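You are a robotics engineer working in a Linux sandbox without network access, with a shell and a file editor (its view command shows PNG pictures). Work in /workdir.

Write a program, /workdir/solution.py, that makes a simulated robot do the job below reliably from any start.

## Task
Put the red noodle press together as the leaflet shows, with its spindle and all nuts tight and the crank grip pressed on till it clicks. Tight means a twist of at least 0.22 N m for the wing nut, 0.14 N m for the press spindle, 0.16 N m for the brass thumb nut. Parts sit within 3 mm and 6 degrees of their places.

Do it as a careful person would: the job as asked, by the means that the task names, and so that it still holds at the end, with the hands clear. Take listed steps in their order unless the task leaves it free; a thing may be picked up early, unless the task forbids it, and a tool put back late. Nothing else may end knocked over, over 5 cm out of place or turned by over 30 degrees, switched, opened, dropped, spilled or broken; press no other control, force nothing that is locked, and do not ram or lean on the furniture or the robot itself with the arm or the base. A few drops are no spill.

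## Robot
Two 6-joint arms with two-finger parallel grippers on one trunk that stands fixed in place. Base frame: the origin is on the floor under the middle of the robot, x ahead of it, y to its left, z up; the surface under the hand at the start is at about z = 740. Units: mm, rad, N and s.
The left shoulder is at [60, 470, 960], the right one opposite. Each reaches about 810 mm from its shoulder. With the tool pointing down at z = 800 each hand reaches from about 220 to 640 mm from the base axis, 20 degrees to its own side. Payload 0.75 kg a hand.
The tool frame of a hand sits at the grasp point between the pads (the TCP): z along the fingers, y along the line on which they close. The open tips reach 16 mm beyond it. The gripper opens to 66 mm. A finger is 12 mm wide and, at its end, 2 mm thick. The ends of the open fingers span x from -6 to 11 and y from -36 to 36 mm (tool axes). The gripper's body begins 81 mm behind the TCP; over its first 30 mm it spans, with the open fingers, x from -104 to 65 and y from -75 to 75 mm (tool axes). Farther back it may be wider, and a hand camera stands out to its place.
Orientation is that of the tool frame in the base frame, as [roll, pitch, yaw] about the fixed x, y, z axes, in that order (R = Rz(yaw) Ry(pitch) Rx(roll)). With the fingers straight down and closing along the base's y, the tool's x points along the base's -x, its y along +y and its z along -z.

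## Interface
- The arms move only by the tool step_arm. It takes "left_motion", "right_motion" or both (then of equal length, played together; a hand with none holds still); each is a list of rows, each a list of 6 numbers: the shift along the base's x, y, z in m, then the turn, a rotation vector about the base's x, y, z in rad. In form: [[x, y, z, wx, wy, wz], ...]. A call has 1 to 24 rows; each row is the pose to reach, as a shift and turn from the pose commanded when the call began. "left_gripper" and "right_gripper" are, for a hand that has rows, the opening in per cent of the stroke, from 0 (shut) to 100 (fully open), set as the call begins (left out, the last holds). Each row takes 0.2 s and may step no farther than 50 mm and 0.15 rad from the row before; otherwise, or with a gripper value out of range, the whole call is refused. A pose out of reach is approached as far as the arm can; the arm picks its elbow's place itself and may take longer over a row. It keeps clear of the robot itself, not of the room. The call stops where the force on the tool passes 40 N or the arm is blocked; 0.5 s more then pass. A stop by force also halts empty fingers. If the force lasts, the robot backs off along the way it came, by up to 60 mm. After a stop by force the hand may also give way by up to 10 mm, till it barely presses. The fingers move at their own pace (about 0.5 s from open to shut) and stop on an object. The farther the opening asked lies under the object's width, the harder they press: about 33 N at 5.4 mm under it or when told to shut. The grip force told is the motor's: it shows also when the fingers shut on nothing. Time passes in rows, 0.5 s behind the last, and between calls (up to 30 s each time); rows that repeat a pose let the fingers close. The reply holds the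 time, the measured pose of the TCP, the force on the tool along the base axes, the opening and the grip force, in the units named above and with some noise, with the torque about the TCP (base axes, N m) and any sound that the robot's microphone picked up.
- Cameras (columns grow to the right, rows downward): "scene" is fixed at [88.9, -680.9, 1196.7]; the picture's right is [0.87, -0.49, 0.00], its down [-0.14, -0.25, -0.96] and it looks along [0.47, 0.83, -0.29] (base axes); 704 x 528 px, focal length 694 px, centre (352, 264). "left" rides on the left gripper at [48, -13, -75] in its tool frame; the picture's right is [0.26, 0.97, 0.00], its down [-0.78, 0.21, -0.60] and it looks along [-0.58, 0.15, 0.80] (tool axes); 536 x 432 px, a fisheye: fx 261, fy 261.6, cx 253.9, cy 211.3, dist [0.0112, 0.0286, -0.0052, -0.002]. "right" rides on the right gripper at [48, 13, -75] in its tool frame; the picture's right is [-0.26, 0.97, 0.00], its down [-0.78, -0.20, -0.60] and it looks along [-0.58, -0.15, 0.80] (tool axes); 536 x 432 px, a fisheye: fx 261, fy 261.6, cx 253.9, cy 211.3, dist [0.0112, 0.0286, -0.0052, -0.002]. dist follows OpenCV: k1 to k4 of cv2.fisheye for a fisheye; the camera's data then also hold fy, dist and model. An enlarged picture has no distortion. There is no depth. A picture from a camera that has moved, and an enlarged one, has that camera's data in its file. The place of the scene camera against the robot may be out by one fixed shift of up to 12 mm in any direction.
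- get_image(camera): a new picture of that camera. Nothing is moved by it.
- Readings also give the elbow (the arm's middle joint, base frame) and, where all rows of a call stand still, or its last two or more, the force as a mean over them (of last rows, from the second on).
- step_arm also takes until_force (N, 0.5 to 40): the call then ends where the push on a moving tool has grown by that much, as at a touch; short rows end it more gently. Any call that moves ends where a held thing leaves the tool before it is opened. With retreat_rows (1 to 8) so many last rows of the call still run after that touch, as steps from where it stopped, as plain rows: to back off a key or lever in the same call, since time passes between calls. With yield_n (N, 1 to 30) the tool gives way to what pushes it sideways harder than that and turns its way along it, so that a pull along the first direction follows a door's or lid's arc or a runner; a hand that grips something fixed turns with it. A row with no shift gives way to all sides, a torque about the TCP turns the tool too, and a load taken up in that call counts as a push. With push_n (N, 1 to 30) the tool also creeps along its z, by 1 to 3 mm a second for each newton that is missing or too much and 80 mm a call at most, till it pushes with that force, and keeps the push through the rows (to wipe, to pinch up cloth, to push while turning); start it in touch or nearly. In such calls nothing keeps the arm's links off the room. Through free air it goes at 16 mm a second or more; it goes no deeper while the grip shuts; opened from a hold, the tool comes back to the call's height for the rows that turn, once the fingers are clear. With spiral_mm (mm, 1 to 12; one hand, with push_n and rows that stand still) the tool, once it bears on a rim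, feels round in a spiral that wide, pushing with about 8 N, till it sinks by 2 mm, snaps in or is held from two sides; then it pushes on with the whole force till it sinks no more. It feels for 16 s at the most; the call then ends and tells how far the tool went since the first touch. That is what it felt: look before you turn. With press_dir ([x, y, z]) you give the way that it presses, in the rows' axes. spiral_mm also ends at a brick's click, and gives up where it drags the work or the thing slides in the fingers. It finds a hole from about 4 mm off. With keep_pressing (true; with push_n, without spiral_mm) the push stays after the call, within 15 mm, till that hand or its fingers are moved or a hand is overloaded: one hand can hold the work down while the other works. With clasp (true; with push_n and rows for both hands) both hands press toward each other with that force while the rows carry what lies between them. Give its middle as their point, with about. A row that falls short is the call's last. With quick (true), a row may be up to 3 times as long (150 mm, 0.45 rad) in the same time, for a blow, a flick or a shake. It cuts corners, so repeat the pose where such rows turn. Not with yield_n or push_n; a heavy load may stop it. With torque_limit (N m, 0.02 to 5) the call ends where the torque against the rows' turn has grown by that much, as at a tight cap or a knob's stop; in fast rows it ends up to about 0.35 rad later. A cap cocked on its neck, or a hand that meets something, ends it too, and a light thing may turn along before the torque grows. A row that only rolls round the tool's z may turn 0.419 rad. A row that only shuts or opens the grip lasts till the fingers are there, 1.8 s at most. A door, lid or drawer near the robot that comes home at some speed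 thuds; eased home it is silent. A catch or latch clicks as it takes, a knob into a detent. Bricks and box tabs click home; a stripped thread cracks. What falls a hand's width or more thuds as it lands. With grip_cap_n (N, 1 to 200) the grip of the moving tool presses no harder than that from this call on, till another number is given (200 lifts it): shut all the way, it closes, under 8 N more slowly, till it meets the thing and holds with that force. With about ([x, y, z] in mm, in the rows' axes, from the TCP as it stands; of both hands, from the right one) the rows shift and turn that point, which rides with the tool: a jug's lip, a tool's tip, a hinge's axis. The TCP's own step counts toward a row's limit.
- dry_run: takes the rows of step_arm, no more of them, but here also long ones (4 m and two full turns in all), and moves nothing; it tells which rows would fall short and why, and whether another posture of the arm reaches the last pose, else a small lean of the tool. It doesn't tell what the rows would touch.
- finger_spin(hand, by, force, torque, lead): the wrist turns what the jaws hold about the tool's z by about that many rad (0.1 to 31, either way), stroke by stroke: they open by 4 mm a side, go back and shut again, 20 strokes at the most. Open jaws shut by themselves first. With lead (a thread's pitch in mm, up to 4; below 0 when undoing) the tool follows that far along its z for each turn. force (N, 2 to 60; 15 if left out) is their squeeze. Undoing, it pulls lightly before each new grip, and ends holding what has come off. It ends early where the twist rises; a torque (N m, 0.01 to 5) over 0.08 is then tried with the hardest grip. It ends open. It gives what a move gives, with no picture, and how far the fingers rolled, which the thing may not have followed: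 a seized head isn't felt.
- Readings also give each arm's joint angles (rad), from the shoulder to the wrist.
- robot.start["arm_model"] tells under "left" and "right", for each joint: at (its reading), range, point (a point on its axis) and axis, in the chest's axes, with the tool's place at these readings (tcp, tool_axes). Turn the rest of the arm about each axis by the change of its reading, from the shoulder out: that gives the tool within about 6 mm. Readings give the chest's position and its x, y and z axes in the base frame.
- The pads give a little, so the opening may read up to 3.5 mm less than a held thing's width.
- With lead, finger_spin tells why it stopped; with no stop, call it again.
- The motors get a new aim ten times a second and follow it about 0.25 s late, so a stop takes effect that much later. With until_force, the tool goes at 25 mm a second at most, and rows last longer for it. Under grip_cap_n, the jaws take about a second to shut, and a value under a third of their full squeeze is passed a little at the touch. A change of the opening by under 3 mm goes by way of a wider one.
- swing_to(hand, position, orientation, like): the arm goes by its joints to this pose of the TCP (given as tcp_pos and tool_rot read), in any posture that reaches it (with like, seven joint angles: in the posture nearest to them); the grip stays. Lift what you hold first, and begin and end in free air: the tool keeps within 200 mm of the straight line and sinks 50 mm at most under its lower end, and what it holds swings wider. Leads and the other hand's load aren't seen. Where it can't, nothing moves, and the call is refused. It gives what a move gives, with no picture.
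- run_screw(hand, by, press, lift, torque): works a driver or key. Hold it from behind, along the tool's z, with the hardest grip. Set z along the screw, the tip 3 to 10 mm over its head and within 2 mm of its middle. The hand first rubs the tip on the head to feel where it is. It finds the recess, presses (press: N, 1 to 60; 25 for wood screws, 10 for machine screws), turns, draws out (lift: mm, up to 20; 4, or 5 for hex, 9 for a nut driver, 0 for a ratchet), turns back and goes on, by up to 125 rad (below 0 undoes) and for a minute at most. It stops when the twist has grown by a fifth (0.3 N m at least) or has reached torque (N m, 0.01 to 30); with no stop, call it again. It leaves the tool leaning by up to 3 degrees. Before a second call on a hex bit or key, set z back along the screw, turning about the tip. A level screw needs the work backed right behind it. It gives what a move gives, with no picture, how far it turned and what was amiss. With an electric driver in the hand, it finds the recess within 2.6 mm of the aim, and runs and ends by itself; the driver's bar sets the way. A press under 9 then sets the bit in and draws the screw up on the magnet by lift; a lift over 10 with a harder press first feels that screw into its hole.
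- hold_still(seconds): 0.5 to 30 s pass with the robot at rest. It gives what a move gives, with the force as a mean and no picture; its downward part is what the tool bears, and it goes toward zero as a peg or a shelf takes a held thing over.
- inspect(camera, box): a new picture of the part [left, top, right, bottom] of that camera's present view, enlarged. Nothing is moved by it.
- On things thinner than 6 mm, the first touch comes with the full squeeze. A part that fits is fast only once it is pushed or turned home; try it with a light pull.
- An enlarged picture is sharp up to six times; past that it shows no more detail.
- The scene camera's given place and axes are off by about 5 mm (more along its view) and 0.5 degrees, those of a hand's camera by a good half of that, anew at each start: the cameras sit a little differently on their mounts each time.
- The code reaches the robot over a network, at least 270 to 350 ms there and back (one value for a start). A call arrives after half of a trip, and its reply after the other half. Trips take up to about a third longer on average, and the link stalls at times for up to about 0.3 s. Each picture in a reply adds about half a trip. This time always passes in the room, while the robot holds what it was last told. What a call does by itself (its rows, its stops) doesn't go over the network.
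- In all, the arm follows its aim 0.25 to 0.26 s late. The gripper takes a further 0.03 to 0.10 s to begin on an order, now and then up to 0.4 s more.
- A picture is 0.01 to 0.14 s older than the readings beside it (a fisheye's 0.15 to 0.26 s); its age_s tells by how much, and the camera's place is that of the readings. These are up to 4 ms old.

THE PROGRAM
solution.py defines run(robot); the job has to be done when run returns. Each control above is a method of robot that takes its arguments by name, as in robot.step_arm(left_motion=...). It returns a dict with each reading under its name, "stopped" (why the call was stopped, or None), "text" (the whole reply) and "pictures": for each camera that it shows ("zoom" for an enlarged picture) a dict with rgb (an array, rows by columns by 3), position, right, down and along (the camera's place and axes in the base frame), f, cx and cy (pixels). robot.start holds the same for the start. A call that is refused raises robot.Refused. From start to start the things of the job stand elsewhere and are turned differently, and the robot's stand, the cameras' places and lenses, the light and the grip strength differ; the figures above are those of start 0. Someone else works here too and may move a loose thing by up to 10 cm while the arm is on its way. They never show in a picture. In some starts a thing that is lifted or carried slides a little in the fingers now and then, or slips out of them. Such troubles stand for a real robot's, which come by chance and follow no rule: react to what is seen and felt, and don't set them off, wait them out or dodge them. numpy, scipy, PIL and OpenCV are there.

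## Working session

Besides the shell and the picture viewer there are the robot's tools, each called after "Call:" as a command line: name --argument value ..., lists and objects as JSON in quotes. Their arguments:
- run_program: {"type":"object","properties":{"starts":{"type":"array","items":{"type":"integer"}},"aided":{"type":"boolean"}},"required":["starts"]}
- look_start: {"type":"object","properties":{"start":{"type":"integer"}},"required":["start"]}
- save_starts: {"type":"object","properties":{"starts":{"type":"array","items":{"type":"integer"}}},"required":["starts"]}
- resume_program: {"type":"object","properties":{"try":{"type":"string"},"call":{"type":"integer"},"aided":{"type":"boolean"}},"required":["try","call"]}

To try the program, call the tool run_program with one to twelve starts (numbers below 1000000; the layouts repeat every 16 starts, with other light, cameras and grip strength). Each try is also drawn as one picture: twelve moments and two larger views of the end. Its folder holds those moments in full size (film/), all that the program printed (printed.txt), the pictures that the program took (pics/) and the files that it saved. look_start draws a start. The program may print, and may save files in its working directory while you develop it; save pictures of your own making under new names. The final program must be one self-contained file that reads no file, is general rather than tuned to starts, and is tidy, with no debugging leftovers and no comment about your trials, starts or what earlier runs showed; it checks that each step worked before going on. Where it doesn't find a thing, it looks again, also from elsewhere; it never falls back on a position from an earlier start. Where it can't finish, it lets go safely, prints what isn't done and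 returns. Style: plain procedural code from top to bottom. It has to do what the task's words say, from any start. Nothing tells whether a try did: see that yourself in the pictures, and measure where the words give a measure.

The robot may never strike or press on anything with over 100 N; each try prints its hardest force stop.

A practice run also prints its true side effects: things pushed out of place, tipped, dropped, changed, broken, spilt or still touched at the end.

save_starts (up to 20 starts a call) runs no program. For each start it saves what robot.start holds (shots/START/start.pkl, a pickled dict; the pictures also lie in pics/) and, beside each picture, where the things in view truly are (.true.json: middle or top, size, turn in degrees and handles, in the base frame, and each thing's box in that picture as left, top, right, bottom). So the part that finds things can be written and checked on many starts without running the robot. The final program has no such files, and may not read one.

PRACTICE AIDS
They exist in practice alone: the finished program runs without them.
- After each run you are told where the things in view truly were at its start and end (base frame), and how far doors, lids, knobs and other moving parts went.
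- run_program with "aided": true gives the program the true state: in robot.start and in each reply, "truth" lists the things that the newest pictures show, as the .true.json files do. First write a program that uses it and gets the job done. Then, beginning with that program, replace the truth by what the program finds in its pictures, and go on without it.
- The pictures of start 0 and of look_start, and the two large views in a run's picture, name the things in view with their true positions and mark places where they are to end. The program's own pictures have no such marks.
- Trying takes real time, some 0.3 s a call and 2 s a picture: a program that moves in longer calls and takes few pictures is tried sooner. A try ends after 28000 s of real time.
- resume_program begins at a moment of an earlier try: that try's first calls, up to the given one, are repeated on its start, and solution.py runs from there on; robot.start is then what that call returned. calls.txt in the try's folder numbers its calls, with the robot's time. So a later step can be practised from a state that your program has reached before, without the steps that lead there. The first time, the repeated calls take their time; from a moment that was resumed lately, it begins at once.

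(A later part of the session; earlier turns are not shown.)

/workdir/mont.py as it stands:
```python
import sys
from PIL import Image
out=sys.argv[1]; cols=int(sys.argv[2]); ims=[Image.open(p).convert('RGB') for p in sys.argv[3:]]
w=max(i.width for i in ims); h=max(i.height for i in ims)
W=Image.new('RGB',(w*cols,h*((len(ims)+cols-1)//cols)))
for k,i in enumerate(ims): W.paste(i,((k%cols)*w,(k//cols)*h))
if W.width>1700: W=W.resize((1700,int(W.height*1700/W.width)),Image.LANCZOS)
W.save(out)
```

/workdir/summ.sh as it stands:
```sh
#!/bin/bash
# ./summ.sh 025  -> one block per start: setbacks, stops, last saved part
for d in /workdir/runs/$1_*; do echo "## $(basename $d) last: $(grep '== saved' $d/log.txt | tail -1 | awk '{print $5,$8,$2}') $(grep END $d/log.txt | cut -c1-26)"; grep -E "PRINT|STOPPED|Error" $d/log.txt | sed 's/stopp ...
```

Call:
run_program --starts '[81,82,83,84,87,88,89,91,92,93,94,95]'

```text
start 81: the program ran to its end; ended at 1866 s after 848 calls; force stops 0; side effects: sp wheel is still touched; picture: runs/027_start81/film.png
truly, at the start (base frame, mm): blue catch sieve middle [335.0, -55.0, 749.0], turned -3.0 degrees; brass noodle die middle [425.0, 70.0, 754.0], turned 25.0 degrees; orange sealing ring middle [249.0, 127.0, 743.0], turned -136.0 degrees; steel dough barrel middle [550.0, 162.0, 777.0], turned 57.0 degrees; white piston middle [621.0, 53.0, 757.0], turned -17.0 degrees; red cross head middle [335.0, 204.0, 750.0], turned 1.0 degrees; black hand wheel middle [577.0, -208.0, 755.0], turned -122.0 degrees; wing nut middle [310.0, -156.0, 751.0], turned -51.0 degrees; wing nut middle [335.0, 51.0, 751.0], turned 131.0 degrees; press spindle middle [451.0, -218.0, 811.0], turned -90.0 degrees; brass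 thumb nut middle [409.0, -108.0, 750.0], turned 55.0 degrees; wooden crank grip middle [624.0, 136.0, 758.0], turned 84.0 degrees; green cracker tub middle [331.0, -327.0, 774.0], turned -101.0 degrees; blue cracker tub middle [426.0, -327.0, 774.0], turned -83.0 degrees; red cracker tub middle [331.0, -415.0, 774.0], turned -110.0 degrees; yellow cracker tub middle [426.0, -415.0, 774.0], turned -92.0 degrees
truly, at the end (base frame, mm): blue catch sieve middle [485.0, -23.0, 756.0], turned -88.0 degrees; brass noodle die middle [512.0, -22.0, 820.0], turned 3.0 degrees; orange sealing ring middle [512.0, -23.0, 825.0], turned 105.0 degrees; steel dough barrel middle [512.0, -23.0, 866.0], turned 37.0 degrees; white piston middle [512.0, -23.0, 901.0], turned 33.0 degrees; red cross head middle [510.0, -23.0, 950.0], turned 90.0 degrees; black hand wheel middle [511.0, -23.0, 1053.0], turned -16.0 degrees; wing nut middle [511.0, 35.0, 967.0], turned -97.0 degrees; wing nut middle [511.0, -81.0, 967.0], turned 68.0 degrees; press spindle middle [511.0, -23.0, 987.0], turned -142.0 degrees; brass thumb nut middle [409.0, -108.0, 750.0], turned 55.0 degrees; wooden crank grip middle [624.0, 136.0, 758.0], turned 84.0 degrees; press leaflet middle [792.0, 6.0, 873.0], turned -83.0 degrees; purple cracker tub middle [521.0, -327.0, 774.0], turned -65.0 degrees; blue cracker tub middle [426.0, -327.0, 774.0], turned -83.0 degrees
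truly, parts that move: brown carton left bottom flap turns from 90 (shut) to 0 (open) degrees: 0 at the start, 0 to 0 on the way, 0 at the end
answer
Refused: row 1 steps farther than a row can; nothing moved

start 82: the program ran to its end; ended at 910 s after 383 calls; force stops 0; side effects: none; picture: runs/027_start82/film.png
truly, at the start (base frame, mm): blue catch sieve middle [359.0, -6.0, 748.0], turned -80.0 degrees; brass noodle die middle [313.0, 191.0, 754.0], turned -10.0 degrees; orange sealing ring middle [383.0, 97.0, 743.0], turned 42.0 degrees; steel dough barrel middle [602.0, 260.0, 777.0], turned -154.0 degrees; white piston middle [453.0, 250.0, 757.0], turned -32.0 degrees; red cross head middle [329.0, 283.0, 750.0], turned -2.0 degrees; black hand wheel middle [541.0, -111.0, 755.0], turned 162.0 degrees; wing nut middle [318.0, -130.0, 751.0], turned 100.0 degrees; wing nut middle [642.0, 40.0, 751.0], turned 51.0 degrees; press spindle middle [451.0, -118.0, 811.0], turned -90.0 degrees; brass thumb nut middle [593.0, 186.0, 750.0], turned -60.0 degrees; wooden crank grip middle [457.0, -49.0, 758.0], turned 103.0 degrees; green cracker tub middle [331.0, -227.0, 774.0], turned -101.0 degrees; blue cracker tub middle [426.0, -227.0, 774.0], turned -83.0 degrees; red cracker tub middle [331.0, -315.0, 774.0], turned -110.0 degrees; yellow cracker tub middle [426.0, -315.0, 774.0], turned -92.0 degrees
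truly, at the end (base frame, mm): blue catch sieve middle [485.0, 76.0, 756.0], turned -90.0 degrees; brass noodle die middle [512.0, 76.0, 820.0], turned -71.0 degrees; orange sealing ring middle [512.0, 76.0, 825.0], turned 1.0 degrees; steel dough barrel middle [512.0, 76.0, 866.0], turned -165.0 degrees; white piston middle [513.0, 76.0, 901.0], turned -133.0 degrees; red cross head middle [512.0, 76.0, 950.0], turned -90.0 degrees; black hand wheel middle [541.0, -111.0, 755.0], turned 162.0 degrees; wing nut middle [511.0, 135.0, 967.0], turned 139.0 degrees; wing nut middle [642.0, 40.0, 751.0], turned 51.0 degrees; press spindle middle [464.0, -18.0, 754.0], turned 50.0 degrees; brass thumb nut middle [331.0, -53.0, 750.0], turned -69.0 degrees; wooden crank grip middle [471.0, -76.0, 748.0], turned -104.0 degrees; press leaflet middle [782.0, 68.0, 873.0], turned -91.0 degrees; brown carton left bottom flap middle [324.0, -460.0, 748.0], turned to 0.0 degrees (shut 90.0, open 0.0); brown carton front bottom flap middle [320.0, -495.0, 742.0], turned to 0.0 degrees (shut 90.0, open 0.0); red cracker tub middle [331.0, -315.0, 774.0], turned -110.0 degrees
truly, parts that move: brown carton left bottom flap turns from 90 (shut) to 0 (open) degrees: 0 at the start, 0 to 0 on the way, 0 at the end; brown carton front bottom flap turns from 90 (shut) to 0 (open) degrees: 0 at the start, 0 to 0 on the way, 0 at the end; brown carton left wall turns from 90 (shut) to 0 (open) degrees: 2 at the start, 2 to 2 on the way, 2 at the end
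^^^^^^^^^^^^^^^^^^^^^
RuntimeError: gave up: wing nut 2: no grip can bring the wing nut to its seat

start 83: the program ran to its end; ended at 3620 s after 1439 calls; force stops 0; side effects: none; picture: runs/027_start83/film.png
truly, at the start (base frame, mm): blue catch sieve middle [322.0, 3.0, 748.0], turned 99.0 degrees; brass noodle die middle [308.0, 105.0, 754.0], turned -147.0 degrees; orange sealing ring middle [442.0, 127.0, 743.0], turned -91.0 degrees; steel dough barrel middle [348.0, -140.0, 777.0], turned 115.0 degrees; white piston middle [621.0, 18.0, 757.0], turned -139.0 degrees; red cross head middle [568.0, 155.0, 750.0], turned -153.0 degrees; black hand wheel middle [596.0, -220.0, 755.0], turned -89.0 degrees; wing nut middle [633.0, -71.0, 751.0], turned -170.0 degrees; wing nut middle [322.0, -200.0, 751.0], turned -180.0 degrees; press spindle middle [451.0, -218.0, 811.0], turned -90.0 degrees; brass thumb nut middle [432.0, 25.0, 750.0], turned 90.0 degrees; wooden crank grip middle [421.0, -117.0, 758.0], turned 154.0 degrees; green cracker tub middle [331.0, -327.0, 774.0], turned -101.0 degrees; blue cracker tub middle [426.0, -327.0, 774.0], turned -83.0 degrees; red cracker tub middle [331.0, -415.0, 774.0], turned -110.0 degrees; yellow cracker tub middle [426.0, -415.0, 774.0], turned -92.0 degrees
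truly, at the end (base frame, mm): blue catch sieve middle [485.0, -24.0, 756.0], turned -90.0 degrees; brass noodle die middle [512.0, -22.0, 820.0], turned 103.0 degrees; orange sealing ring middle [512.0, -22.0, 825.0], turned -135.0 degrees; steel dough barrel middle [512.0, -22.0, 866.0], turned 176.0 degrees; white piston middle [512.0, -23.0, 901.0], turned -87.0 degrees; red cross head middle [512.0, -23.0, 950.0], turned 90.0 degrees; black hand wheel middle [596.0, -220.0, 755.0], turned -89.0 degrees; wing nut middle [511.0, -81.0, 969.0], turned -179.0 degrees; wing nut middle [511.0, 35.0, 967.0], turned -118.0 degrees; press spindle middle [452.0, -217.0, 811.0], turned -87.0 degrees; brass thumb nut middle [432.0, 25.0, 750.0], turned 90.0 degrees; wooden crank grip middle [421.0, -117.0, 758.0], turned 154.0 degrees; press leaflet middle [773.0, -114.0, 873.0], turned -92.0 degrees; red cracker tub middle [331.0, -415.0, 774.0], turned -110.0 degrees; purple cracker tub middle [521.0, -327.0, 774.0], turned -65.0 degrees; blue cracker tub middle [426.0, -327.0, 774.0], turned -83.0 degrees
truly, parts that move: brown carton left bottom flap turns from 90 (shut) to 0 (open) degrees: 0 at the start, 0 to 0 on the way, 0 at the end
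^^^^^^^^^^^^^^^^^^^^^^^^^^^^^^^^^
RuntimeError: gave up: wing nut 2: the wing nut doesn't get tight

start 84: the program ran to its end; ended at 2534 s after 1188 calls; force stops 0; side effects: none; picture: runs/027_start84/film.png
truly, at the start (base frame, mm): blue catch sieve middle [305.0, 82.0, 748.0], turned 17.0 degrees; brass noodle die middle [642.0, 143.0, 754.0], turned 156.0 degrees; orange sealing ring middle [410.0, 54.0, 743.0], turned 30.0 degrees; steel dough barrel middle [587.0, 230.0, 777.0], turned 95.0 degrees; white piston middle [493.0, 176.0, 757.0], turned 33.0 degrees; red cross head middle [455.0, 259.0, 750.0], turned 7.0 degrees; black hand wheel middle [613.0, -159.0, 755.0], turned 117.0 degrees; wing nut middle [375.0, -127.0, 751.0], turned -96.0 degrees; wing nut middle [488.0, -94.0, 751.0], turned -84.0 degrees; press spindle middle [501.0, -168.0, 811.0], turned -90.0 degrees; brass thumb nut middle [423.0, -54.0, 750.0], turned 53.0 degrees; wooden crank grip middle [399.0, -195.0, 758.0], turned -68.0 degrees; green cracker tub middle [381.0, -277.0, 774.0], turned -101.0 degrees; blue cracker tub middle [476.0, -277.0, 774.0], turned -83.0 degrees; red cracker tub middle [381.0, -365.0, 774.0], turned -110.0 degrees
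truly, at the end (base frame, mm): blue catch sieve middle [535.0, 26.0, 756.0], turned -90.0 degrees; brass noodle die middle [562.0, 27.0, 820.0], turned -163.0 degrees; orange sealing ring middle [562.0, 28.0, 825.0], turned 1.0 degrees; steel dough barrel middle [563.0, 27.0, 866.0], turned 55.0 degrees; white piston middle [563.0, 27.0, 901.0], turned -26.0 degrees; red cross head middle [562.0, 26.0, 950.0], turned -90.0 degrees; black hand wheel middle [562.0, 26.0, 1033.0], turned 143.0 degrees; wing nut middle [561.0, -31.0, 967.0], turned 16.0 degrees; wing nut middle [561.0, 85.0, 967.0], turned -51.0 degrees; press spindle middle [562.0, 26.0, 987.0], turned -128.0 degrees; brass thumb nut middle [562.0, 26.0, 1050.0], turned 45.0 degrees; wooden crank grip middle [529.0, 50.0, 1047.0], turned 34.0 degrees; red cracker tub middle [381.0, -365.0, 774.0], turned -110.0 degrees; brown carton left bottom flap middle [374.0, -510.0, 748.0], turned to 0.0 degrees (shut 90.0, open 0.0); brown carton front bottom flap middle [370.0, -545.0, 742.0], turned to 0.0 degrees (shut 90.0, open 0.0); green cracker tub middle [381.0, -277.0, 774.0], turned -101.0 degrees
truly, parts that move: brown carton left bottom flap turns from 90 (shut) to 0 (open) degrees: 0 at the start, 0 to 0 on the way, 0 at the end; brown carton front bottom flap turns from 90 (shut) to 0 (open) degrees: 0 at the start, 0 to 0 on the way, 0 at the end
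The noodle press is put together.

start 87: the program ran to its end; ended at 1997 s after 885 calls; force stops 0; side effects: none; picture: runs/027_start87/film.png
truly, at the start (base frame, mm): blue catch sieve middle [308.0, 15.0, 748.0], turned 15.0 degrees; brass noodle die middle [412.0, -32.0, 754.0], turned -111.0 degrees; orange sealing ring middle [455.0, 211.0, 743.0], turned -80.0 degrees; steel dough barrel middle [587.0, 229.0, 777.0], turned 49.0 degrees; white piston middle [466.0, 295.0, 757.0], turned -134.0 degrees; red cross head middle [306.0, 257.0, 750.0], turned 122.0 degrees; black hand wheel middle [544.0, -117.0, 755.0], turned 68.0 degrees; wing nut middle [377.0, -129.0, 751.0], turned -79.0 degrees; wing nut middle [397.0, 121.0, 751.0], turned -48.0 degrees; press spindle middle [451.0, -118.0, 811.0], turned -90.0 degrees; brass thumb nut middle [611.0, 68.0, 750.0], turned 41.0 degrees; wooden crank grip middle [306.0, 161.0, 758.0], turned -85.0 degrees; green cracker tub middle [331.0, -227.0, 774.0], turned -101.0 degrees; blue cracker tub middle [426.0, -227.0, 774.0], turned -83.0 degrees; red cracker tub middle [331.0, -315.0, 774.0], turned -110.0 degrees; yellow cracker tub middle [426.0, -315.0, 774.0], turned -92.0 degrees
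truly, at the end (base frame, mm): blue catch sieve middle [485.0, 76.0, 756.0], turned -90.0 degrees; brass noodle die middle [511.0, 76.0, 820.0], turned -101.0 degrees; orange sealing ring middle [511.0, 77.0, 825.0], turned -90.0 degrees; steel dough barrel middle [512.0, 76.0, 866.0], turned 99.0 degrees; white piston middle [512.0, 76.0, 901.0], turned 116.0 degrees; red cross head middle [512.0, 78.0, 950.0], turned -90.0 degrees; black hand wheel middle [512.0, 78.0, 1033.0], turned 25.0 degrees; wing nut middle [511.0, 19.0, 967.0], turned -12.0 degrees; wing nut middle [511.0, 135.0, 967.0], turned -5.0 degrees; press spindle middle [511.0, 78.0, 987.0], turned -64.0 degrees; brass thumb nut middle [511.0, 78.0, 1050.0], turned 133.0 degrees; wooden crank grip middle [548.0, 95.0, 1047.0], turned 132.0 degrees; brown carton left bottom flap middle [324.0, -460.0, 748.0], turned to 0.0 degrees (shut 90.0, open 0.0); brown carton front bottom flap middle [320.0, -495.0, 742.0], turned to 0.0 degrees (shut 90.0, open 0.0); red cracker tub middle [331.0, -315.0, 774.0], turned -110.0 degrees; brown carton left wall middle [406.0, -460.0, 748.0], turned to 2.0 degrees (shut 90.0, open 0.0)
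truly, parts that move: brown carton left bottom flap turns from 90 (shut) to 0 (open) degrees: 0 at the start, 0 to 0 on the way, 0 at the end; brown carton front bottom flap turns from 90 (shut) to 0 (open) degrees: 0 at the start, 0 to 0 on the way, 0 at the end; brown carton left wall turns from 90 (shut) to 0 (open) degrees: 2 at the start, 2 to 2 on the way, 2 at the end
The noodle press is put together.

start 88: the program ran to its end; ended at 650 s after 278 calls; force stops 0; side effects: sp spindle is still touched; picture: runs/027_start88/film.png
truly, at the start (base frame, mm): blue catch sieve middle [303.0, 156.0, 749.0], turned 9.0 degrees; brass noodle die middle [308.0, 284.0, 754.0], turned 88.0 degrees; orange sealing ring middle [402.0, 171.0, 743.0], turned -64.0 degrees; steel dough barrel middle [597.0, 312.0, 777.0], turned -160.0 degrees; white piston middle [619.0, 424.0, 757.0], turned 126.0 degrees; red cross head middle [359.0, 362.0, 750.0], turned -12.0 degrees; black hand wheel middle [591.0, -20.0, 755.0], turned -172.0 degrees; wing nut middle [596.0, 165.0, 751.0], turned -99.0 degrees; wing nut middle [385.0, 261.0, 751.0], turned -132.0 degrees; press spindle middle [451.0, -18.0, 811.0], turned -90.0 degrees; brass thumb nut middle [370.0, 26.0, 750.0], turned -54.0 degrees; wooden crank grip middle [380.0, -34.0, 758.0], turned 65.0 degrees; green cracker tub middle [331.0, -127.0, 774.0], turned -101.0 degrees; blue cracker tub middle [426.0, -127.0, 774.0], turned -83.0 degrees; red cracker tub middle [331.0, -215.0, 774.0], turned -110.0 degrees; yellow cracker tub middle [426.0, -215.0, 774.0], turned -92.0 degrees
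truly, at the end (base frame, mm): blue catch sieve middle [458.0, 191.0, 759.0], turned -96.0 degrees; brass noodle die middle [512.0, 177.0, 820.0], turned 9.0 degrees; orange sealing ring middle [512.0, 177.0, 825.0], turned -124.0 degrees; steel dough barrel middle [512.0, 178.0, 866.0], turned -69.0 degrees; white piston middle [513.0, 178.0, 901.0], turned 72.0 degrees; red cross head middle [511.0, 177.0, 950.0], turned -89.0 degrees; black hand wheel middle [591.0, -20.0, 755.0], turned -172.0 degrees; wing nut middle [596.0, 165.0, 751.0], turned -99.0 degrees; wing nut middle [511.0, 235.0, 967.0], turned 121.0 degrees; press spindle middle [449.0, -34.0, 873.0], turned -57.0 degrees; brass thumb nut middle [370.0, 26.0, 750.0], turned -54.0 degrees; wooden crank grip middle [380.0, -34.0, 758.0], turned 65.0 degrees; blue cracker tub middle [426.0, -127.0, 774.0], turned -83.0 degrees; purple cracker tub middle [521.0, -127.0, 774.0], turned -65.0 degrees; green cracker tub middle [331.0, -127.0, 774.0], turned -101.0 degrees; yellow cracker tub middle [426.0, -215.0, 774.0], turned -92.0 degrees
truly, parts that move: brown carton back bottom flap turns from 90 (shut) to 0 (open) degrees: 0 at the start, 0 to 0 on the way, 0 at the end; brown carton front bottom flap turns from 90 (shut) to 0 (open) degrees: 0 at the start, 0 to 0 on the way, 0 at the end; brown carton left bottom flap turns from 90 (shut) to 0 (open) degrees: 0 at the start, 0 to 0 on the way, 0 at the end; brown carton back wall turns from 90 (shut) to 0 (open) degrees: 178 at the start, 178 to 178 on the way, 178 at the end
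^^^^^^^^^^^^^^^^^^^^^^^^^^
RuntimeError: gave up: wing nut 2: the spindle isn't seen in the fingers

start 89: the program ran to its end; ended at 1553 s after 602 calls; force stops 0; side effects: none; picture: runs/027_start89/film.png
truly, at the start (base frame, mm): blue catch sieve middle [302.0, 239.0, 748.0], turned -171.0 degrees; brass noodle die middle [403.0, 291.0, 754.0], turned 151.0 degrees; orange sealing ring middle [602.0, 195.0, 743.0], turned -28.0 degrees; steel dough barrel middle [620.0, 306.0, 777.0], turned 113.0 degrees; white piston middle [541.0, 330.0, 757.0], turned -77.0 degrees; red cross head middle [370.0, 388.0, 750.0], turned -17.0 degrees; black hand wheel middle [561.0, 15.0, 755.0], turned -19.0 degrees; wing nut middle [289.0, 47.0, 751.0], turned 50.0 degrees; wing nut middle [381.0, 114.0, 751.0], turned -41.0 degrees; press spindle middle [451.0, -18.0, 811.0], turned -90.0 degrees; brass thumb nut middle [345.0, -22.0, 750.0], turned -4.0 degrees; wooden crank grip middle [366.0, 64.0, 758.0], turned -42.0 degrees; green cracker tub middle [331.0, -127.0, 774.0], turned -101.0 degrees; blue cracker tub middle [426.0, -127.0, 774.0], turned -83.0 degrees; red cracker tub middle [331.0, -215.0, 774.0], turned -110.0 degrees; yellow cracker tub middle [426.0, -215.0, 774.0], turned -92.0 degrees
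truly, at the end (base frame, mm): blue catch sieve middle [485.0, 176.0, 756.0], turned -90.0 degrees; brass noodle die middle [511.0, 176.0, 820.0], turned 62.0 degrees; orange sealing ring middle [512.0, 176.0, 825.0], turned 57.0 degrees; steel dough barrel middle [512.0, 176.0, 866.0], turned -156.0 degrees; white piston middle [512.0, 175.0, 901.0], turned -18.0 degrees; red cross head middle [511.0, 176.0, 950.0], turned -90.0 degrees; black hand wheel middle [511.0, 176.0, 1033.0], turned -173.0 degrees; wing nut middle [511.0, 235.0, 967.0], turned 108.0 degrees; wing nut middle [511.0, 119.0, 967.0], turned -51.0 degrees; press spindle middle [511.0, 176.0, 987.0], turned -82.0 degrees; brass thumb nut middle [511.0, 176.0, 1050.0], turned 14.0 degrees; wooden crank grip middle [471.0, 172.0, 1047.0], turned -96.0 degrees; brown carton back bottom flap middle [320.0, -545.0, 751.0], turned to 0.0 degrees (shut 90.0, open 0.0); brown carton front bottom flap middle [320.0, -395.0, 742.0], turned to 0.0 degrees (shut 90.0, open 0.0); brown carton left bottom flap middle [324.0, -360.0, 748.0], turned to 0.0 degrees (shut 90.0, open 0.0); brown carton back wall middle [406.0, -545.0, 751.0], turned to 178.0 degrees (shut 90.0, open 0.0)
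truly, parts that move: brown carton back bottom flap turns from 90 (shut) to 0 (open) degrees: 0 at the start, 0 to 0 on the way, 0 at the end; brown carton front bottom flap turns from 90 (shut) to 0 (open) degrees: 0 at the start, 0 to 0 on the way, 0 at the end; brown carton left bottom flap turns from 90 (shut) to 0 (open) degrees: 0 at the start, 0 to 0 on the way, 0 at the end; brown carton back wall turns from 90 (shut) to 0 (open) degrees: 178 at the start, 178 to 178 on the way, 178 at the end
The noodle press is put together.

start 91: the program ran to its end; ended at 481 s after 222 calls; force stops 0; side effects: none; picture: runs/027_start91/film.png
truly, at the start (base frame, mm): blue catch sieve middle [324.0, -4.0, 748.0], turned -173.0 degrees; brass noodle die middle [284.0, 148.0, 754.0], turned -98.0 degrees; orange sealing ring middle [376.0, 175.0, 743.0], turned -63.0 degrees; steel dough barrel middle [612.0, 274.0, 777.0], turned 130.0 degrees; white piston middle [628.0, 144.0, 757.0], turned 167.0 degrees; red cross head middle [344.0, 292.0, 750.0], turned 3.0 degrees; black hand wheel middle [548.0, -103.0, 755.0], turned -62.0 degrees; wing nut middle [286.0, -140.0, 751.0], turned -116.0 degrees; wing nut middle [380.0, 101.0, 751.0], turned -149.0 degrees; press spindle middle [451.0, -118.0, 811.0], turned -90.0 degrees; brass thumb nut middle [620.0, 5.0, 750.0], turned 140.0 degrees; wooden crank grip middle [415.0, 29.0, 758.0], turned 177.0 degrees; green cracker tub middle [331.0, -227.0, 774.0], turned -101.0 degrees; blue cracker tub middle [426.0, -227.0, 774.0], turned -83.0 degrees; red cracker tub middle [331.0, -315.0, 774.0], turned -110.0 degrees; yellow cracker tub middle [426.0, -315.0, 774.0], turned -92.0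 degrees
truly, at the end (base frame, mm): blue catch sieve middle [481.0, 62.0, 756.0], turned -51.0 degrees; brass noodle die middle [416.0, 60.0, 754.0], turned 32.0 degrees; orange sealing ring middle [376.0, 175.0, 743.0], turned -63.0 degrees; steel dough barrel middle [612.0, 274.0, 777.0], turned 130.0 degrees; white piston middle [628.0, 144.0, 757.0], turned 167.0 degrees; red cross head middle [344.0, 292.0, 750.0], turned 3.0 degrees; black hand wheel middle [548.0, -103.0, 755.0], turned -62.0 degrees; wing nut middle [286.0, -140.0, 751.0], turned -116.0 degrees; wing nut middle [379.0, 95.0, 751.0], turned 122.0 degrees; press spindle middle [450.0, -121.0, 811.0], turned -85.0 degrees; brass thumb nut middle [620.0, 5.0, 750.0], turned 140.0 degrees; wooden crank grip middle [414.0, 25.0, 758.0], turned -180.0 degrees; green cracker tub middle [331.0, -227.0, 774.0], turned -101.0 degrees; blue cracker tub middle [426.0, -227.0, 774.0], turned -83.0 degrees; red cracker tub middle [331.0, -315.0, 774.0], turned -110.0 degrees; yellow cracker tub middle [426.0, -315.0, 774.0], turned -92.0 degrees
truly, parts that move: brown carton left bottom flap turns from 90 (shut) to 0 (open) degrees: 0 at the start, 0 to 0 on the way, 0 at the end; brown carton front bottom flap turns from 90 (shut) to 0 (open) degrees: 0 at the start, 0 to 0 on the way, 0 at the end; brown carton left wall turns from 90 (shut) to 0 (open) degrees: 2 at the start, 2 to 2 on the way, 2 at the end
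   ^^^^^^^^^^^^^^^^^^^^^^^^^^^^^^^^^^^^^^^^^^^^^^^^
RuntimeError: gave up: die: the die isn't found

start 92: the program did not end by itself; ended at 1104 s after 379 calls; force stops 0; side effects: none; picture: runs/027_start92/film.png
truly, at the start (base frame, mm): blue catch sieve middle [248.0, 252.0, 749.0], turned 7.0 degrees; brass noodle die middle [358.0, 285.0, 754.0], turned -175.0 degrees; orange sealing ring middle [557.0, 167.0, 743.0], turned -164.0 degrees; steel dough barrel middle [569.0, 312.0, 777.0], turned -137.0 degrees; white piston middle [410.0, 381.0, 757.0], turned 95.0 degrees; red cross head middle [316.0, 442.0, 750.0], turned 0.0 degrees; black hand wheel middle [525.0, 53.0, 755.0], turned -96.0 degrees; wing nut middle [320.0, 68.0, 751.0], turned 18.0 degrees; wing nut middle [267.0, 121.0, 751.0], turned 136.0 degrees; press spindle middle [401.0, 32.0, 811.0], turned -90.0 degrees; brass thumb nut middle [360.0, 205.0, 750.0], turned 174.0 degrees; wooden crank grip middle [346.0, 372.0, 758.0], turned -100.0 degrees; green cracker tub middle [281.0, -77.0, 774.0], turned -101.0 degrees; blue cracker tub middle [376.0, -77.0, 774.0], turned -83.0 degrees; red cracker tub middle [281.0, -165.0, 774.0], turned -110.0 degrees; yellow cracker tub middle [376.0, -165.0, 774.0], turned -92.0 degrees
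truly, at the end (base frame, mm): blue catch sieve middle [275.0, 320.0, 749.0], turned -10.0 degrees; brass noodle die middle [358.0, 285.0, 754.0], turned -175.0 degrees; orange sealing ring middle [557.0, 167.0, 743.0], turned -164.0 degrees; steel dough barrel middle [569.0, 312.0, 777.0], turned -137.0 degrees; white piston middle [410.0, 381.0, 757.0], turned 95.0 degrees; red cross head middle [316.0, 442.0, 750.0], turned 0.0 degrees; black hand wheel middle [525.0, 53.0, 755.0], turned -96.0 degrees; wing nut middle [320.0, 68.0, 751.0], turned 18.0 degrees; wing nut middle [267.0, 121.0, 751.0], turned 136.0 degrees; press spindle middle [362.0, 36.0, 785.0], turned -101.0 degrees; brass thumb nut middle [360.0, 205.0, 750.0], turned 174.0 degrees; wooden crank grip middle [346.0, 372.0, 758.0], turned -100.0 degrees; brown carton back bottom flap middle [270.0, -495.0, 751.0], turned to 0.0 degrees (shut 90.0, open 0.0); brown carton back wall middle [356.0, -495.0, 751.0], turned to 178.0 degrees (shut 90.0, open 0.0); brown carton front bottom flap middle [270.0, -345.0, 742.0], turned to 0.0 degrees (shut 90.0, open 0.0); brown carton left bottom flap middle [274.0, -310.0, 748.0], turned to 0.0 degrees (shut 90.0, open 0.0)
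truly, parts that move: brown carton back bottom flap turns from 90 (shut) to 0 (open) degrees: 0 at the start, 0 to 0 on the way, 0 at the end; brown carton back wall turns from 90 (shut) to 0 (open) degrees: 178 at the start, 178 to 178 on the way, 178 at the end; brown carton front bottom flap turns from 90 (shut) to 0 (open) degrees: 0 at the start, 0 to 0 on the way, 0 at the end; brown carton left bottom flap turns from 90 (shut) to 0 (open) degrees: 0 at the start, 0 to 0 on the way, 0 at the end; brown carton back top flap turns from 90 (shut) to 0 (open) degrees: 0 at the start, 0 to 0 on the way, 0 at the end

start 93: the program ran to its end; ended at 1699 s after 764 calls; force stops 0; side effects: none; picture: runs/027_start93/film.png
truly, at the start (base frame, mm): blue catch sieve middle [306.0, 75.0, 748.0], turned -137.0 degrees; brass noodle die middle [311.0, 215.0, 754.0], turned -70.0 degrees; orange sealing ring middle [422.0, 181.0, 743.0], turned 98.0 degrees; steel dough barrel middle [513.0, 221.0, 777.0], turned -16.0 degrees; white piston middle [622.0, 108.0, 757.0], turned 156.0 degrees; red cross head middle [368.0, 285.0, 750.0], turned -2.0 degrees; black hand wheel middle [584.0, -94.0, 755.0], turned -108.0 degrees; wing nut middle [371.0, -121.0, 751.0], turned 68.0 degrees; wing nut middle [408.0, 71.0, 751.0], turned -96.0 degrees; press spindle middle [451.0, -118.0, 811.0], turned -90.0 degrees; brass thumb nut middle [281.0, -32.0, 750.0], turned -24.0 degrees; wooden crank grip middle [565.0, 304.0, 758.0], turned 45.0 degrees; green cracker tub middle [331.0, -227.0, 774.0], turned -101.0 degrees; blue cracker tub middle [426.0, -227.0, 774.0], turned -83.0 degrees; red cracker tub middle [331.0, -315.0, 774.0],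 turned -110.0 degrees; yellow cracker tub middle [426.0, -315.0, 774.0], turned -92.0 degrees
truly, at the end (base frame, mm): blue catch sieve middle [485.0, 77.0, 756.0], turned -92.0 degrees; brass noodle die middle [512.0, 77.0, 820.0], turned 89.0 degrees; orange sealing ring middle [512.0, 77.0, 825.0], turned 68.0 degrees; steel dough barrel middle [511.0, 77.0, 866.0], turned -21.0 degrees; white piston middle [511.0, 77.0, 901.0], turned -131.0 degrees; red cross head middle [512.0, 76.0, 950.0], turned 90.0 degrees; black hand wheel middle [512.0, 76.0, 1033.0], turned -58.0 degrees; wing nut middle [511.0, 19.0, 967.0], turned 131.0 degrees; wing nut middle [511.0, 135.0, 967.0], turned 156.0 degrees; press spindle middle [512.0, 76.0, 987.0], turned -62.0 degrees; brass thumb nut middle [512.0, 76.0, 1050.0], turned 116.0 degrees; wooden crank grip middle [534.0, 42.0, 1047.0], turned -65.0 degrees; brown carton left bottom flap middle [324.0, -460.0, 748.0], turned to 0.0 degrees (shut 90.0, open 0.0); brown carton front bottom flap middle [320.0, -495.0, 742.0], turned to 0.0 degrees (shut 90.0, open 0.0); red cracker tub middle [331.0, -315.0, 774.0], turned -110.0 degrees; brown carton left wall middle [406.0, -460.0, 748.0], turned to 2.0 degrees (shut 90.0, open 0.0)
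truly, parts that move: brown carton left bottom flap turns from 90 (shut) to 0 (open) degrees: 0 at the start, 0 to 0 on the way, 0 at the end; brown carton front bottom flap turns from 90 (shut) to 0 (open) degrees: 0 at the start, 0 to 0 on the way, 0 at the end; brown carton left wall turns from 90 (shut) to 0 (open) degrees: 2 at the start, 2 to 2 on the way, 2 at the end
The noodle press is put together.

start 94: the program ran to its end; ended at 1702 s after 761 calls; force stops 0; side effects: none; picture: runs/027_start94/film.png
truly, at the start (base frame, mm): blue catch sieve middle [321.0, -40.0, 748.0], turned -13.0 degrees; brass noodle die middle [307.0, 114.0, 754.0], turned -149.0 degrees; orange sealing ring middle [408.0, 130.0, 743.0], turned 138.0 degrees; steel dough barrel middle [499.0, 219.0, 777.0], turned 122.0 degrees; white piston middle [600.0, 146.0, 757.0], turned -8.0 degrees; red cross head middle [374.0, 240.0, 750.0], turned 3.0 degrees; black hand wheel middle [567.0, -135.0, 755.0], turned 24.0 degrees; wing nut middle [346.0, -186.0, 751.0], turned -125.0 degrees; wing nut middle [458.0, -90.0, 751.0], turned 171.0 degrees; press spindle middle [451.0, -168.0, 811.0], turned -90.0 degrees; brass thumb nut middle [403.0, -73.0, 750.0], turned -74.0 degrees; wooden crank grip middle [416.0, -218.0, 758.0], turned -12.0 degrees; green cracker tub middle [331.0, -277.0, 774.0], turned -101.0 degrees; blue cracker tub middle [426.0, -277.0, 774.0], turned -83.0 degrees; red cracker tub middle [331.0, -365.0, 774.0], turned -110.0 degrees; purple cracker tub middle [521.0, -277.0, 774.0], turned -65.0 degrees
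truly, at the end (base frame, mm): blue catch sieve middle [485.0, 26.0, 756.0], turned -91.0 degrees; brass noodle die middle [512.0, 27.0, 820.0], turned 9.0 degrees; orange sealing ring middle [512.0, 28.0, 825.0], turned 88.0 degrees; steel dough barrel middle [512.0, 28.0, 866.0], turned 73.0 degrees; white piston middle [512.0, 28.0, 901.0], turned -27.0 degrees; red cross head middle [512.0, 27.0, 950.0], turned 90.0 degrees; black hand wheel middle [512.0, 27.0, 1033.0], turned 35.0 degrees; wing nut middle [511.0, 85.0, 967.0], turned -45.0 degrees; wing nut middle [511.0, -31.0, 967.0], turned -124.0 degrees; press spindle middle [512.0, 27.0, 987.0], turned 40.0 degrees; brass thumb nut middle [512.0, 27.0, 1050.0], turned -54.0 degrees; wooden crank grip middle [545.0, 50.0, 1047.0], turned 5.0 degrees; red cracker tub middle [331.0, -365.0, 774.0], turned -110.0 degrees; brown carton left bottom flap middle [324.0, -510.0, 748.0], turned to 0.0 degrees (shut 90.0, open 0.0); brown carton front bottom flap middle [320.0, -545.0, 742.0], turned to 0.0 degrees (shut 90.0, open 0.0); yellow cracker tub middle [426.0, -365.0, 774.0], turned -92.0 degrees
truly, parts that move: brown carton left bottom flap turns from 90 (shut) to 0 (open) degrees: 0 at the start, 0 to 0 on the way, 0 at the end; brown carton front bottom flap turns from 90 (shut) to 0 (open) degrees: 0 at the start, 0 to 0 on the way, 0 at the end
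The noodle press is put together.

start 95: the program ran to its end; ended at 664 s after 282 calls; force stops 0; side effects: none; picture: runs/027_start95/film.png
truly, at the start (base frame, mm): blue catch sieve middle [389.0, 189.0, 748.0], turned -94.0 degrees; brass noodle die middle [350.0, 384.0, 754.0], turned 54.0 degrees; orange sealing ring middle [567.0, 395.0, 743.0], turned -163.0 degrees; steel dough barrel middle [621.0, 177.0, 777.0], turned 7.0 degrees; white piston middle [466.0, 340.0, 757.0], turned -42.0 degrees; red cross head middle [635.0, 305.0, 750.0], turned 89.0 degrees; black hand wheel middle [583.0, 44.0, 755.0], turned 148.0 degrees; wing nut middle [313.0, 79.0, 751.0], turned 80.0 degrees; wing nut middle [560.0, -46.0, 751.0], turned 164.0 degrees; press spindle middle [451.0, -18.0, 811.0], turned -90.0 degrees; brass thumb nut middle [411.0, 111.0, 750.0], turned -172.0 degrees; wooden crank grip middle [286.0, 166.0, 758.0], turned -164.0 degrees; green cracker tub middle [331.0, -127.0, 774.0], turned -101.0 degrees; blue cracker tub middle [426.0, -127.0, 774.0], turned -83.0 degrees; red cracker tub middle [331.0, -215.0, 774.0], turned -110.0 degrees; yellow cracker tub middle [426.0, -215.0, 774.0], turned -92.0 degrees
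truly, at the end (base frame, mm): blue catch sieve middle [485.0, 176.0, 756.0], turned -90.0 degrees; brass noodle die middle [510.0, 178.0, 820.0], turned -49.0 degrees; orange sealing ring middle [511.0, 178.0, 825.0], turned -19.0 degrees; steel dough barrel middle [664.0, 208.0, 765.0], turned -90.0 degrees; white piston middle [466.0, 340.0, 757.0], turned -42.0 degrees; red cross head middle [635.0, 305.0, 750.0], turned 89.0 degrees; black hand wheel middle [583.0, 44.0, 755.0], turned 148.0 degrees; wing nut middle [313.0, 79.0, 751.0], turned 80.0 degrees; wing nut middle [560.0, -46.0, 751.0], turned 164.0 degrees; press spindle middle [451.0, -19.0, 811.0], turned -89.0 degrees; brass thumb nut middle [411.0, 111.0, 750.0], turned -172.0 degrees; wooden crank grip middle [286.0, 166.0, 758.0], turned -164.0 degrees; blue cracker tub middle [426.0, -127.0, 774.0], turned -83.0 degrees; green cracker tub middle [331.0, -127.0, 774.0], turned -101.0 degrees; purple cracker tub middle [521.0, -127.0, 774.0], turned -65.0 degrees; yellow cracker tub middle [426.0, -215.0, 774.0], turned -92.0 degrees
truly, parts that move: brown carton back bottom flap turns from 90 (shut) to 0 (open) degrees: 0 at the start, 0 to 0 on the way, 0 at the end; brown carton front bottom flap turns from 90 (shut) to 0 (open) degrees: 0 at the start, 0 to 0 on the way, 0 at the end; brown carton left bottom flap turns from 90 (shut) to 0 (open) degrees: 0 at the start, 0 to 0 on the way, 0 at the end; brown carton back wall turns from 90 (shut) to 0 (open) degrees: 178 at the start, 178 to 178 on the way, 178 at the end
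^^^^^^^^^^^^^^^^^^^^^^^^^^^^^^^^^^^^^^^^^^^^^
RuntimeError: gave up: barrel: the barrel isn't found
```

```bash
cd /workdir; ./summ.sh 027 150 12
```

```text
## 027_start81 last: spindle 631 1335.1     t = time.process_time(
 682 1464.7 PRINT wheel: the wheel doesn't go into its seat
 727 1571.7 PRINT wheel: the wheel doesn't go into its seat
 744 1607.8 STOPPED  1 (right hand): the held thing left the tool
 744 1607.8 PRINT wheel: the right hand was stopped:  1 (right hand): the held thing left the tool
 815 1781.3 PRINT wheel: the wheel doesn't go into its seat
## 027_start82 last: wingnut1 261 553.3     t = time.process_time(
 271  587.8 STOPPED  10 (left hand): the arm was blocked
 271  587.8 PRINT wing nut 2: the left hand was stopped:  10 (left hand): the arm was blocked
 274  601.2 PRINT wing nut 2: the spindle isn't seen in the fingers
 323  738.5 PRINT wing nut 2: no grip can bring the wing nut to its seat
 354  823.3 PRINT wing nut 2: no grip can bring the wing nut to its seat
 383  909.5 PRINT wing nut 2: no grip can bring the wing nut to its seat
    if DEV["said"].count(DEV["said"][-1]) >= DEV.get("patience", 5) or DEV["clock"] > 2900: raise RuntimeError("gave up: " + str(a[0])[:60])
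RuntimeError: gave up: wing nut 2: no grip can bring the wing nut to its seat
## 027_start83 last: wingnut1 482 1032.9     t = time.process_time(
 981 2358.9 PRINT wing nut 2: the wing nut doesn't get tight
1439 3619.0 PRINT wing nut 2: the wing nut doesn't get tight
    if DEV["said"].count(DEV["said"][-1]) >= DEV.get("patience", 5) or DEV["clock"] > 2900: raise RuntimeError("gave up: " + str(a[0])[:60])
RuntimeError: gave up: wing nut 2: the wing nut doesn't get tight
## 027_start84 last: crankgrip 1185 2524.8 1188 2533.6 END cpu 337.34
  88  200.3 PRINT sieve: the sieve isn't home
 231  450.0 STOPPED  7 (left hand): the held thing left the tool
 231  450.0 PRINT wing nut 1: the left hand was stopped:  7 (left hand): the held thing left the tool
 276  546.0 STOPPED  3 (left hand): the held thing left the tool
 276  546.0 PRINT wing nut 1: the left hand was stopped:  3 (left hand): the held thing left the tool
1188 2533.6 PRINT The noodle press is put together.
## 027_start87 last: crankgrip 882 1989.6  885 1997.2 END cpu 181.89
 306  654.5 PRINT wing nut 2: the wing nut was no longer where it had been
 885 1997.2 PRINT The noodle press is put together.
## 027_start88 last: wingnut1 255 586.0     t = time.process_time(
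 268  626.6 PRINT wing nut 2: the spindle isn't seen in the fingers
 272  641.9 PRINT wing nut 2: the spindle isn't seen in the fingers
 274  644.5 PRINT wing nut 2: the spindle isn't seen in the fingers
 276  647.1 PRINT wing nut 2: the spindle isn't seen in the fingers
 278  649.7 PRINT wing nut 2: the spindle isn't seen in the fingers
    if DEV["said"].count(DEV["said"][-1]) >= DEV.get("patience", 5) or DEV["clock"] > 2900: raise RuntimeError("gave up: " + str(a[0])[:60])
RuntimeError: gave up: wing nut 2: the spindle isn't seen in the fingers
## 027_start89 last: crankgrip 599 1545.9  602 1553.2 END cpu 147.39
  68  155.8 STOPPED  4 (left hand): the held thing left the tool
  68  155.8 PRINT die: the left hand was stopped:  4 (left hand): the held thing left the tool
 602 1553.2 PRINT The noodle press is put together.
## 027_start91 last: sieve 50 128.0     t = time.process_time(
  60  153.7 STOPPED  2 (left hand): the held thing left the tool
  60  153.7 PRINT die: the left hand was stopped:  2 (left hand): the held thing left the tool
  84  203.6 PRINT die: the die was no longer where it had been
 112  259.4 PRINT die: the die was no longer where it had been
 149  331.2 PRINT die: the die was no longer where it had been
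 222  480.3 PRINT die: the die isn't found
    if DEV["said"].count(DEV["said"][-1]) >= DEV.get("patience", 5) or DEV["clock"] > 2900: raise RuntimeError("gave up: " + str(a[0])[:60])
RuntimeError: gave up: die: the die isn't found
## 027_start92 last: survey 47 125.5 
  69  191.3 PRINT sieve: the spindle isn't seen in the fingers
 190  524.8 PRINT sieve: the left hand was stopped: out of reach
 301  846.6 PRINT sieve: the left hand was stopped: out of reach
## 027_start93 last: crankgrip 761 1690.9  764 1698.8 END cpu 141.80
 135  281.5 STOPPED  4 (left hand): the held thing left the tool
 135  281.5 PRINT piston: the left hand was stopped:  4 (left hand): the held thing left the tool
 764 1698.8 PRINT The noodle press is put together.
## 027_start94 last: crankgrip 758 1694.0  761 1701.5 END cpu 144.23
 761 1701.5 PRINT The noodle press is put together.
## 027_start95 last: ring 118 256.6     t = time.process_time(
  73  165.0 PRINT ring: the ring was no longer where it had been
 131  283.7 STOPPED  10 (left hand): the held thing left the tool
 131  283.7 PRINT barrel: the left hand was stopped:  10 (left hand): the held thing left the tool
 174  400.8 PRINT barrel: the barrel isn't seen where it was raked
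 186  432.6 PRINT barrel: the barrel isn't found
 266  628.1 PRINT barrel: the barrel isn't seen where it was raked
 282  664.0 PRINT barrel: the barrel isn't found
    if DEV["said"].count(DEV["said"][-1]) >= DEV.get("patience", 5) or DEV["clock"] > 2900: raise RuntimeError("gave up: " + str(a[0])[:60])
RuntimeError: gave up: barrel: the barrel isn't found
```

```bash
cd /workdir; sed -n '/saved wingnut1/,$p' runs/027_start88/log.txt | cut -c1-190 | head -24; echo; sed -n '/saved wingnut1/,$p' runs/027_start82/log.txt | cut -c1-190 | head -24; echo;  sed -n '/saved survey/,$p' runs/027_start92/log.txt | cut -c1-190 | head -40
```

```text
 255  586.0 == saved wingnut1 at call 255
 255  586.0 TAKE spindle cost 8.9 left z[0.9, -0.0, -0.5] at [454.3, -15.2, 744.0] [0.0, 0.0, 89.9] to [454.3, -15.2, 744.0] [0.0, 0.0, 89.9] False
 258  598.3     fit in sight_part 0.69 [1.7, -0.5, -1.2] [0.1, 0.1, -1.1] sd [0.5, 0.1, 0.1]
 261  603.9   settle miss 0.83/0.9 F[-4.3, 7.8, 3.0]
 262  605.8   set_grip 0 -> 27.1
 266  618.4   follow wing nut 2 shift [0.0, 0.0, 0.0] now [599.9, 165.5, 740.0] [0.0, 0.0, 81.1] cost inf
 268  626.6     fit in sight_load 0.19 [0.0, -0.1, 0.6] [-0.1, -0.1, -0.1] sd [0.3, 0.5, 0.2]
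 268  626.6     fit in sight_load 0.21 [0.6, -0.6, -0.1] [5.3, 2.7, -2.0] sd [0.3, 0.7, 0.2]
 268  626.6 PRINT wing nut 2: the spindle isn't seen in the fingers
 272  641.9     fit in sight_load 0.15 [0.1, -0.1, -0.3] [-0.0, -0.1, -0.3] sd [0.6, 0.2, 0.2]
 272  641.9     fit in sight_load 0.15 [-0.1, 0.0, 2.3] [-0.2, 1.4, -0.8] sd [0.9, 0.2, 0.3]
 272  641.9 PRINT wing nut 2: the spindle isn't seen in the fingers
 274  644.5     fit in sight_load 0.15 [0.1, -0.3, -0.1] [-0.2, -0.0, -0.6] sd [0.6, 0.2, 0.2]
 274  644.5     fit in sight_load 0.17 [2.2, 0.1, -5.9] [-0.2, -2.7, -0.5] sd [0.7, 0.2, 0.1]
 274  644.5 PRINT wing nut 2: the spindle isn't seen in the fingers
 276  647.1     fit in sight_load 0.14 [-0.0, 0.4, 0.2] [-0.0, 0.1, -0.1] sd [0.6, 0.2, 0.2]
 276  647.1     fit in sight_load 0.16 [-3.1, 0.3, 5.5] [0.4, 7.1, -0.8] sd [1.0, 0.2, 0.2]
 276  647.1 PRINT wing nut 2: the spindle isn't seen in the fingers
 278  649.7     fit in sight_load 0.14 [0.2, -0.0, 0.0] [-0.3, -0.4, -0.6] sd [0.6, 0.2, 0.2]
 278  649.7     fit in sight_load 0.17 [-3.0, 0.5, 5.8] [0.4, 5.8, -1.3] sd [0.9, 0.2, 0.2]
 278  649.7 PRINT wing nut 2: the spindle isn't seen in the fingers
 278  649.7 Traceback (most recent call last):
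  File "solution.py", line 2109, in assemble
    add_part(job, name)

 261  553.3 == saved wingnut1 at call 261
 261  553.3 TAKE spindle cost 11.5 left z[0.8, -0.5, -0.5] at [450.5, -122.4, 744.0] [0.0, 0.0, -0.8] to [450.5, -122.4, 744.0] [0.0, 0.0, -0.8] False
 264  569.8     fit in sight_part 0.60 [0.1, -0.5, 0.1] [-0.2, 0.3, 0.0] sd [0.5, 0.2, 0.1]
 267  575.0   settle miss 0.70/0.9 F[-5.9, 10.3, 2.9]
 268  576.3   set_grip 0 -> 27.2
 271  587.8 STOPPED stopped in row 10 (left hand): the arm was blocked; the commanded pose is now the measured one
 271  587.8 PRINT wing nut 2: the left hand was stopped: stopped in row 10 (left hand): the arm was blocked; the commanded pose is now the measured one
 274  601.2     fit in sight_load 0.14 [-0.1, -0.5, 0.1] [0.1, 0.3, 1.1] sd [0.7, 0.4, 0.4]
 274  601.2     fit in sight_load 0.14 [-0.6, 0.1, 2.3] [-0.2, 0.3, 0.1] sd [1.7, 0.8, 0.7]
 274  601.2 PRINT wing nut 2: the spindle isn't seen in the fingers
 302  656.4     examine spindle 0.49 [414.7, 20.3, 744.8] [82.1, 28.5, 46.8] LYING
 302  656.4     examine spindle 0.43 [456.1, 160.4, 745.0] [84.0, -2.7, -4.9] LYING
 302  656.4     examine spindle 0.42 [683.1, -100.1, 744.6] [-2.7, -113.7, -126.1] LYING
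 308  697.8     examine spindle 0.44 [414.7, 20.3, 744.8] [80.5, 31.8, 43.9] LYING
 308  697.8     examine spindle 0.46 [415.1, 20.5, 744.9] [82.8, 27.3, 48.3] LYING
 308  697.8     examine spindle 0.41 [405.3, 32.6, 745.0] [77.9, 35.8, 35.0] LYING
 308  697.8   find_again spindle [415.1, 20.5, 744.9] [82.8, 27.3, 48.3]
 308  697.8 TAKE thumb nut cost 14.5 left z[0.2, -0.3, -0.9] at [596.9, 178.7, 740.0] [0.0, 0.0, 23.3] to [331.2, -56.1, 740.0] [0.0, 0.0, 20.0] False
 310  713.7     fit in sight_part 0.63 [0.8, -0.7, -0.5] [0.0, 0.0, 5.8] sd [0.1, 0.1, 0.3]
 313  718.9   settle miss 0.54/0.9 F[-9.7, 6.0, 1.9]
 314  720.1   set_grip 0 -> 26.6
 318  729.4     fit in sight_load 0.59 [-0.1, 0.7, 0.4] [0.5, -0.4, -0.1] sd [0.1, 0.1, 0.1]
 320  732.9   settle miss 0.89/1.0 F[-4.0, 7.7, 0.8]
 321  734.3   lower 5.0>-1.5 behind 2.2 side [-0.2, -0.8] F[-4.9, 7.9, 1.6]

  47  125.5 == saved survey at call 47
  47  125.5 TAKE spindle cost 4.0 left z[0.8, 0.3, -0.5] at [403.1, 35.1, 744.0] [0.0, 0.0, -0.1] to [403.1, 35.1, 744.0] [0.0, 0.0, -0.1] False
  50  140.0     fit in sight_part 0.68 [0.6, 0.5, -0.2] [-0.0, 0.0, -2.4] sd [0.4, 0.2, 0.1]
  53  145.2   settle miss 0.89/0.9 F[0.1, -2.2, 1.2]
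  54  146.5   set_grip 0 -> 26.9
  58  159.8   follow sieve shift [0.0, 0.0, 0.0] now [244.9, 280.6, 740.0] [0.0, 0.0, 97.3] cost 6.1
  60  165.4     fit in sight_load 0.31 [-0.2, 0.1, 0.1] [1.1, -0.0, 0.6] sd [0.2, 0.6, 0.2]
  60  165.4     fit in sight_load 0.38 [-0.1, -5.7, 6.1] [1.5, -0.5, -0.6] sd [0.2, 0.9, 0.3]
  62  169.3   settle miss 0.59/1.2 F[1.7, -0.6, 4.2]
  65  176.5   follow sieve shift [23.6, 16.5, 0.0] now [280.3, 348.9, 740.0] [0.0, 0.0, 79.7] cost 0.9
  69  191.3     fit in sight_load 0.20 [0.0, 0.3, -0.2] [0.1, -0.3, 0.0] sd [0.7, 0.4, 0.3]
  69  191.3     fit in sight_load 0.23 [0.6, 0.6, 3.4] [0.1, -0.6, 0.2] sd [1.0, 0.5, 0.3]
  69  191.3 PRINT sieve: the spindle isn't seen in the fingers
 130  355.2     examine spindle 0.40 [403.7, 172.6, 744.5] [-16.9, -105.4, -116.1] LYING
 151  414.1     examine spindle 0.45 [293.1, 511.8, 745.0] [61.5, 67.2, 69.3] LYING
 172  469.8     examine spindle 0.39 [431.6, 143.5, 744.9] [64.2, 63.0, 64.0] LYING
 190  524.8 PRINT sieve: the left hand was stopped: out of reach
 203  547.3     examine spindle 0.44 [425.1, 507.7, 745.1] [68.5, 62.0, 74.9] LYING
 203  547.3     examine spindle 0.41 [245.5, 427.0, 745.0] [65.8, 63.2, 69.9] LYING
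 203  547.3     examine spindle 0.45 [405.4, 507.7, 745.1] [68.3, 62.2, 74.6] LYING
 203  547.3     examine spindle 0.45 [550.3, 507.8, 745.2] [71.0, 60.2, 77.2] LYING
 203  547.3     examine spindle 0.47 [482.1, 507.8, 745.2] [71.2, 60.1, 77.3] LYING
 256  709.3     examine spindle 0.45 [434.7, 510.2, 745.1] [62.0, -67.0, -70.1] LYING
 256  709.3     examine spindle 0.43 [327.5, 12.7, 745.0] [77.4, 38.9, 42.8] LYING
 283  783.8     examine spindle 0.39 [431.9, 143.8, 744.9] [64.0, 63.1, 63.5] LYING
 301  846.6 PRINT sieve: the left hand was stopped: out of reach
 314  869.2     examine spindle 0.39 [582.7, 505.9, 748.0] [80.8, -54.7, -83.7] LYING
 351 1008.4     examine spindle 0.46 [295.0, 511.8, 745.1] [60.8, 67.6, 68.6] LYING
 351 1008.4     examine spindle 0.46 [229.7, 511.9, 745.0] [60.8, 67.6, 68.4] LYING
 351 1008.4     examine spindle 0.42 [209.4, 511.8, 745.0] [60.9, 67.6, 68.5] LYING
 378 1078.9     examine spindle 0.46 [379.7, 435.4, 745.4] [74.9, -52.9, -70.6] LYING
```

```bash
cd /workdir; python3 mont.py /tmp/a.png 3 $(ls runs/027_start88/fits/0258* runs/027_start88/fits/0268* | head -2) $(ls runs/027_start82/fits/0274* | head -1) $(ls runs/027_start92/fits/0060* | head -2) $(ls runs/027_start92/fits/0069* | head -1)
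```

```text
(no output)
```

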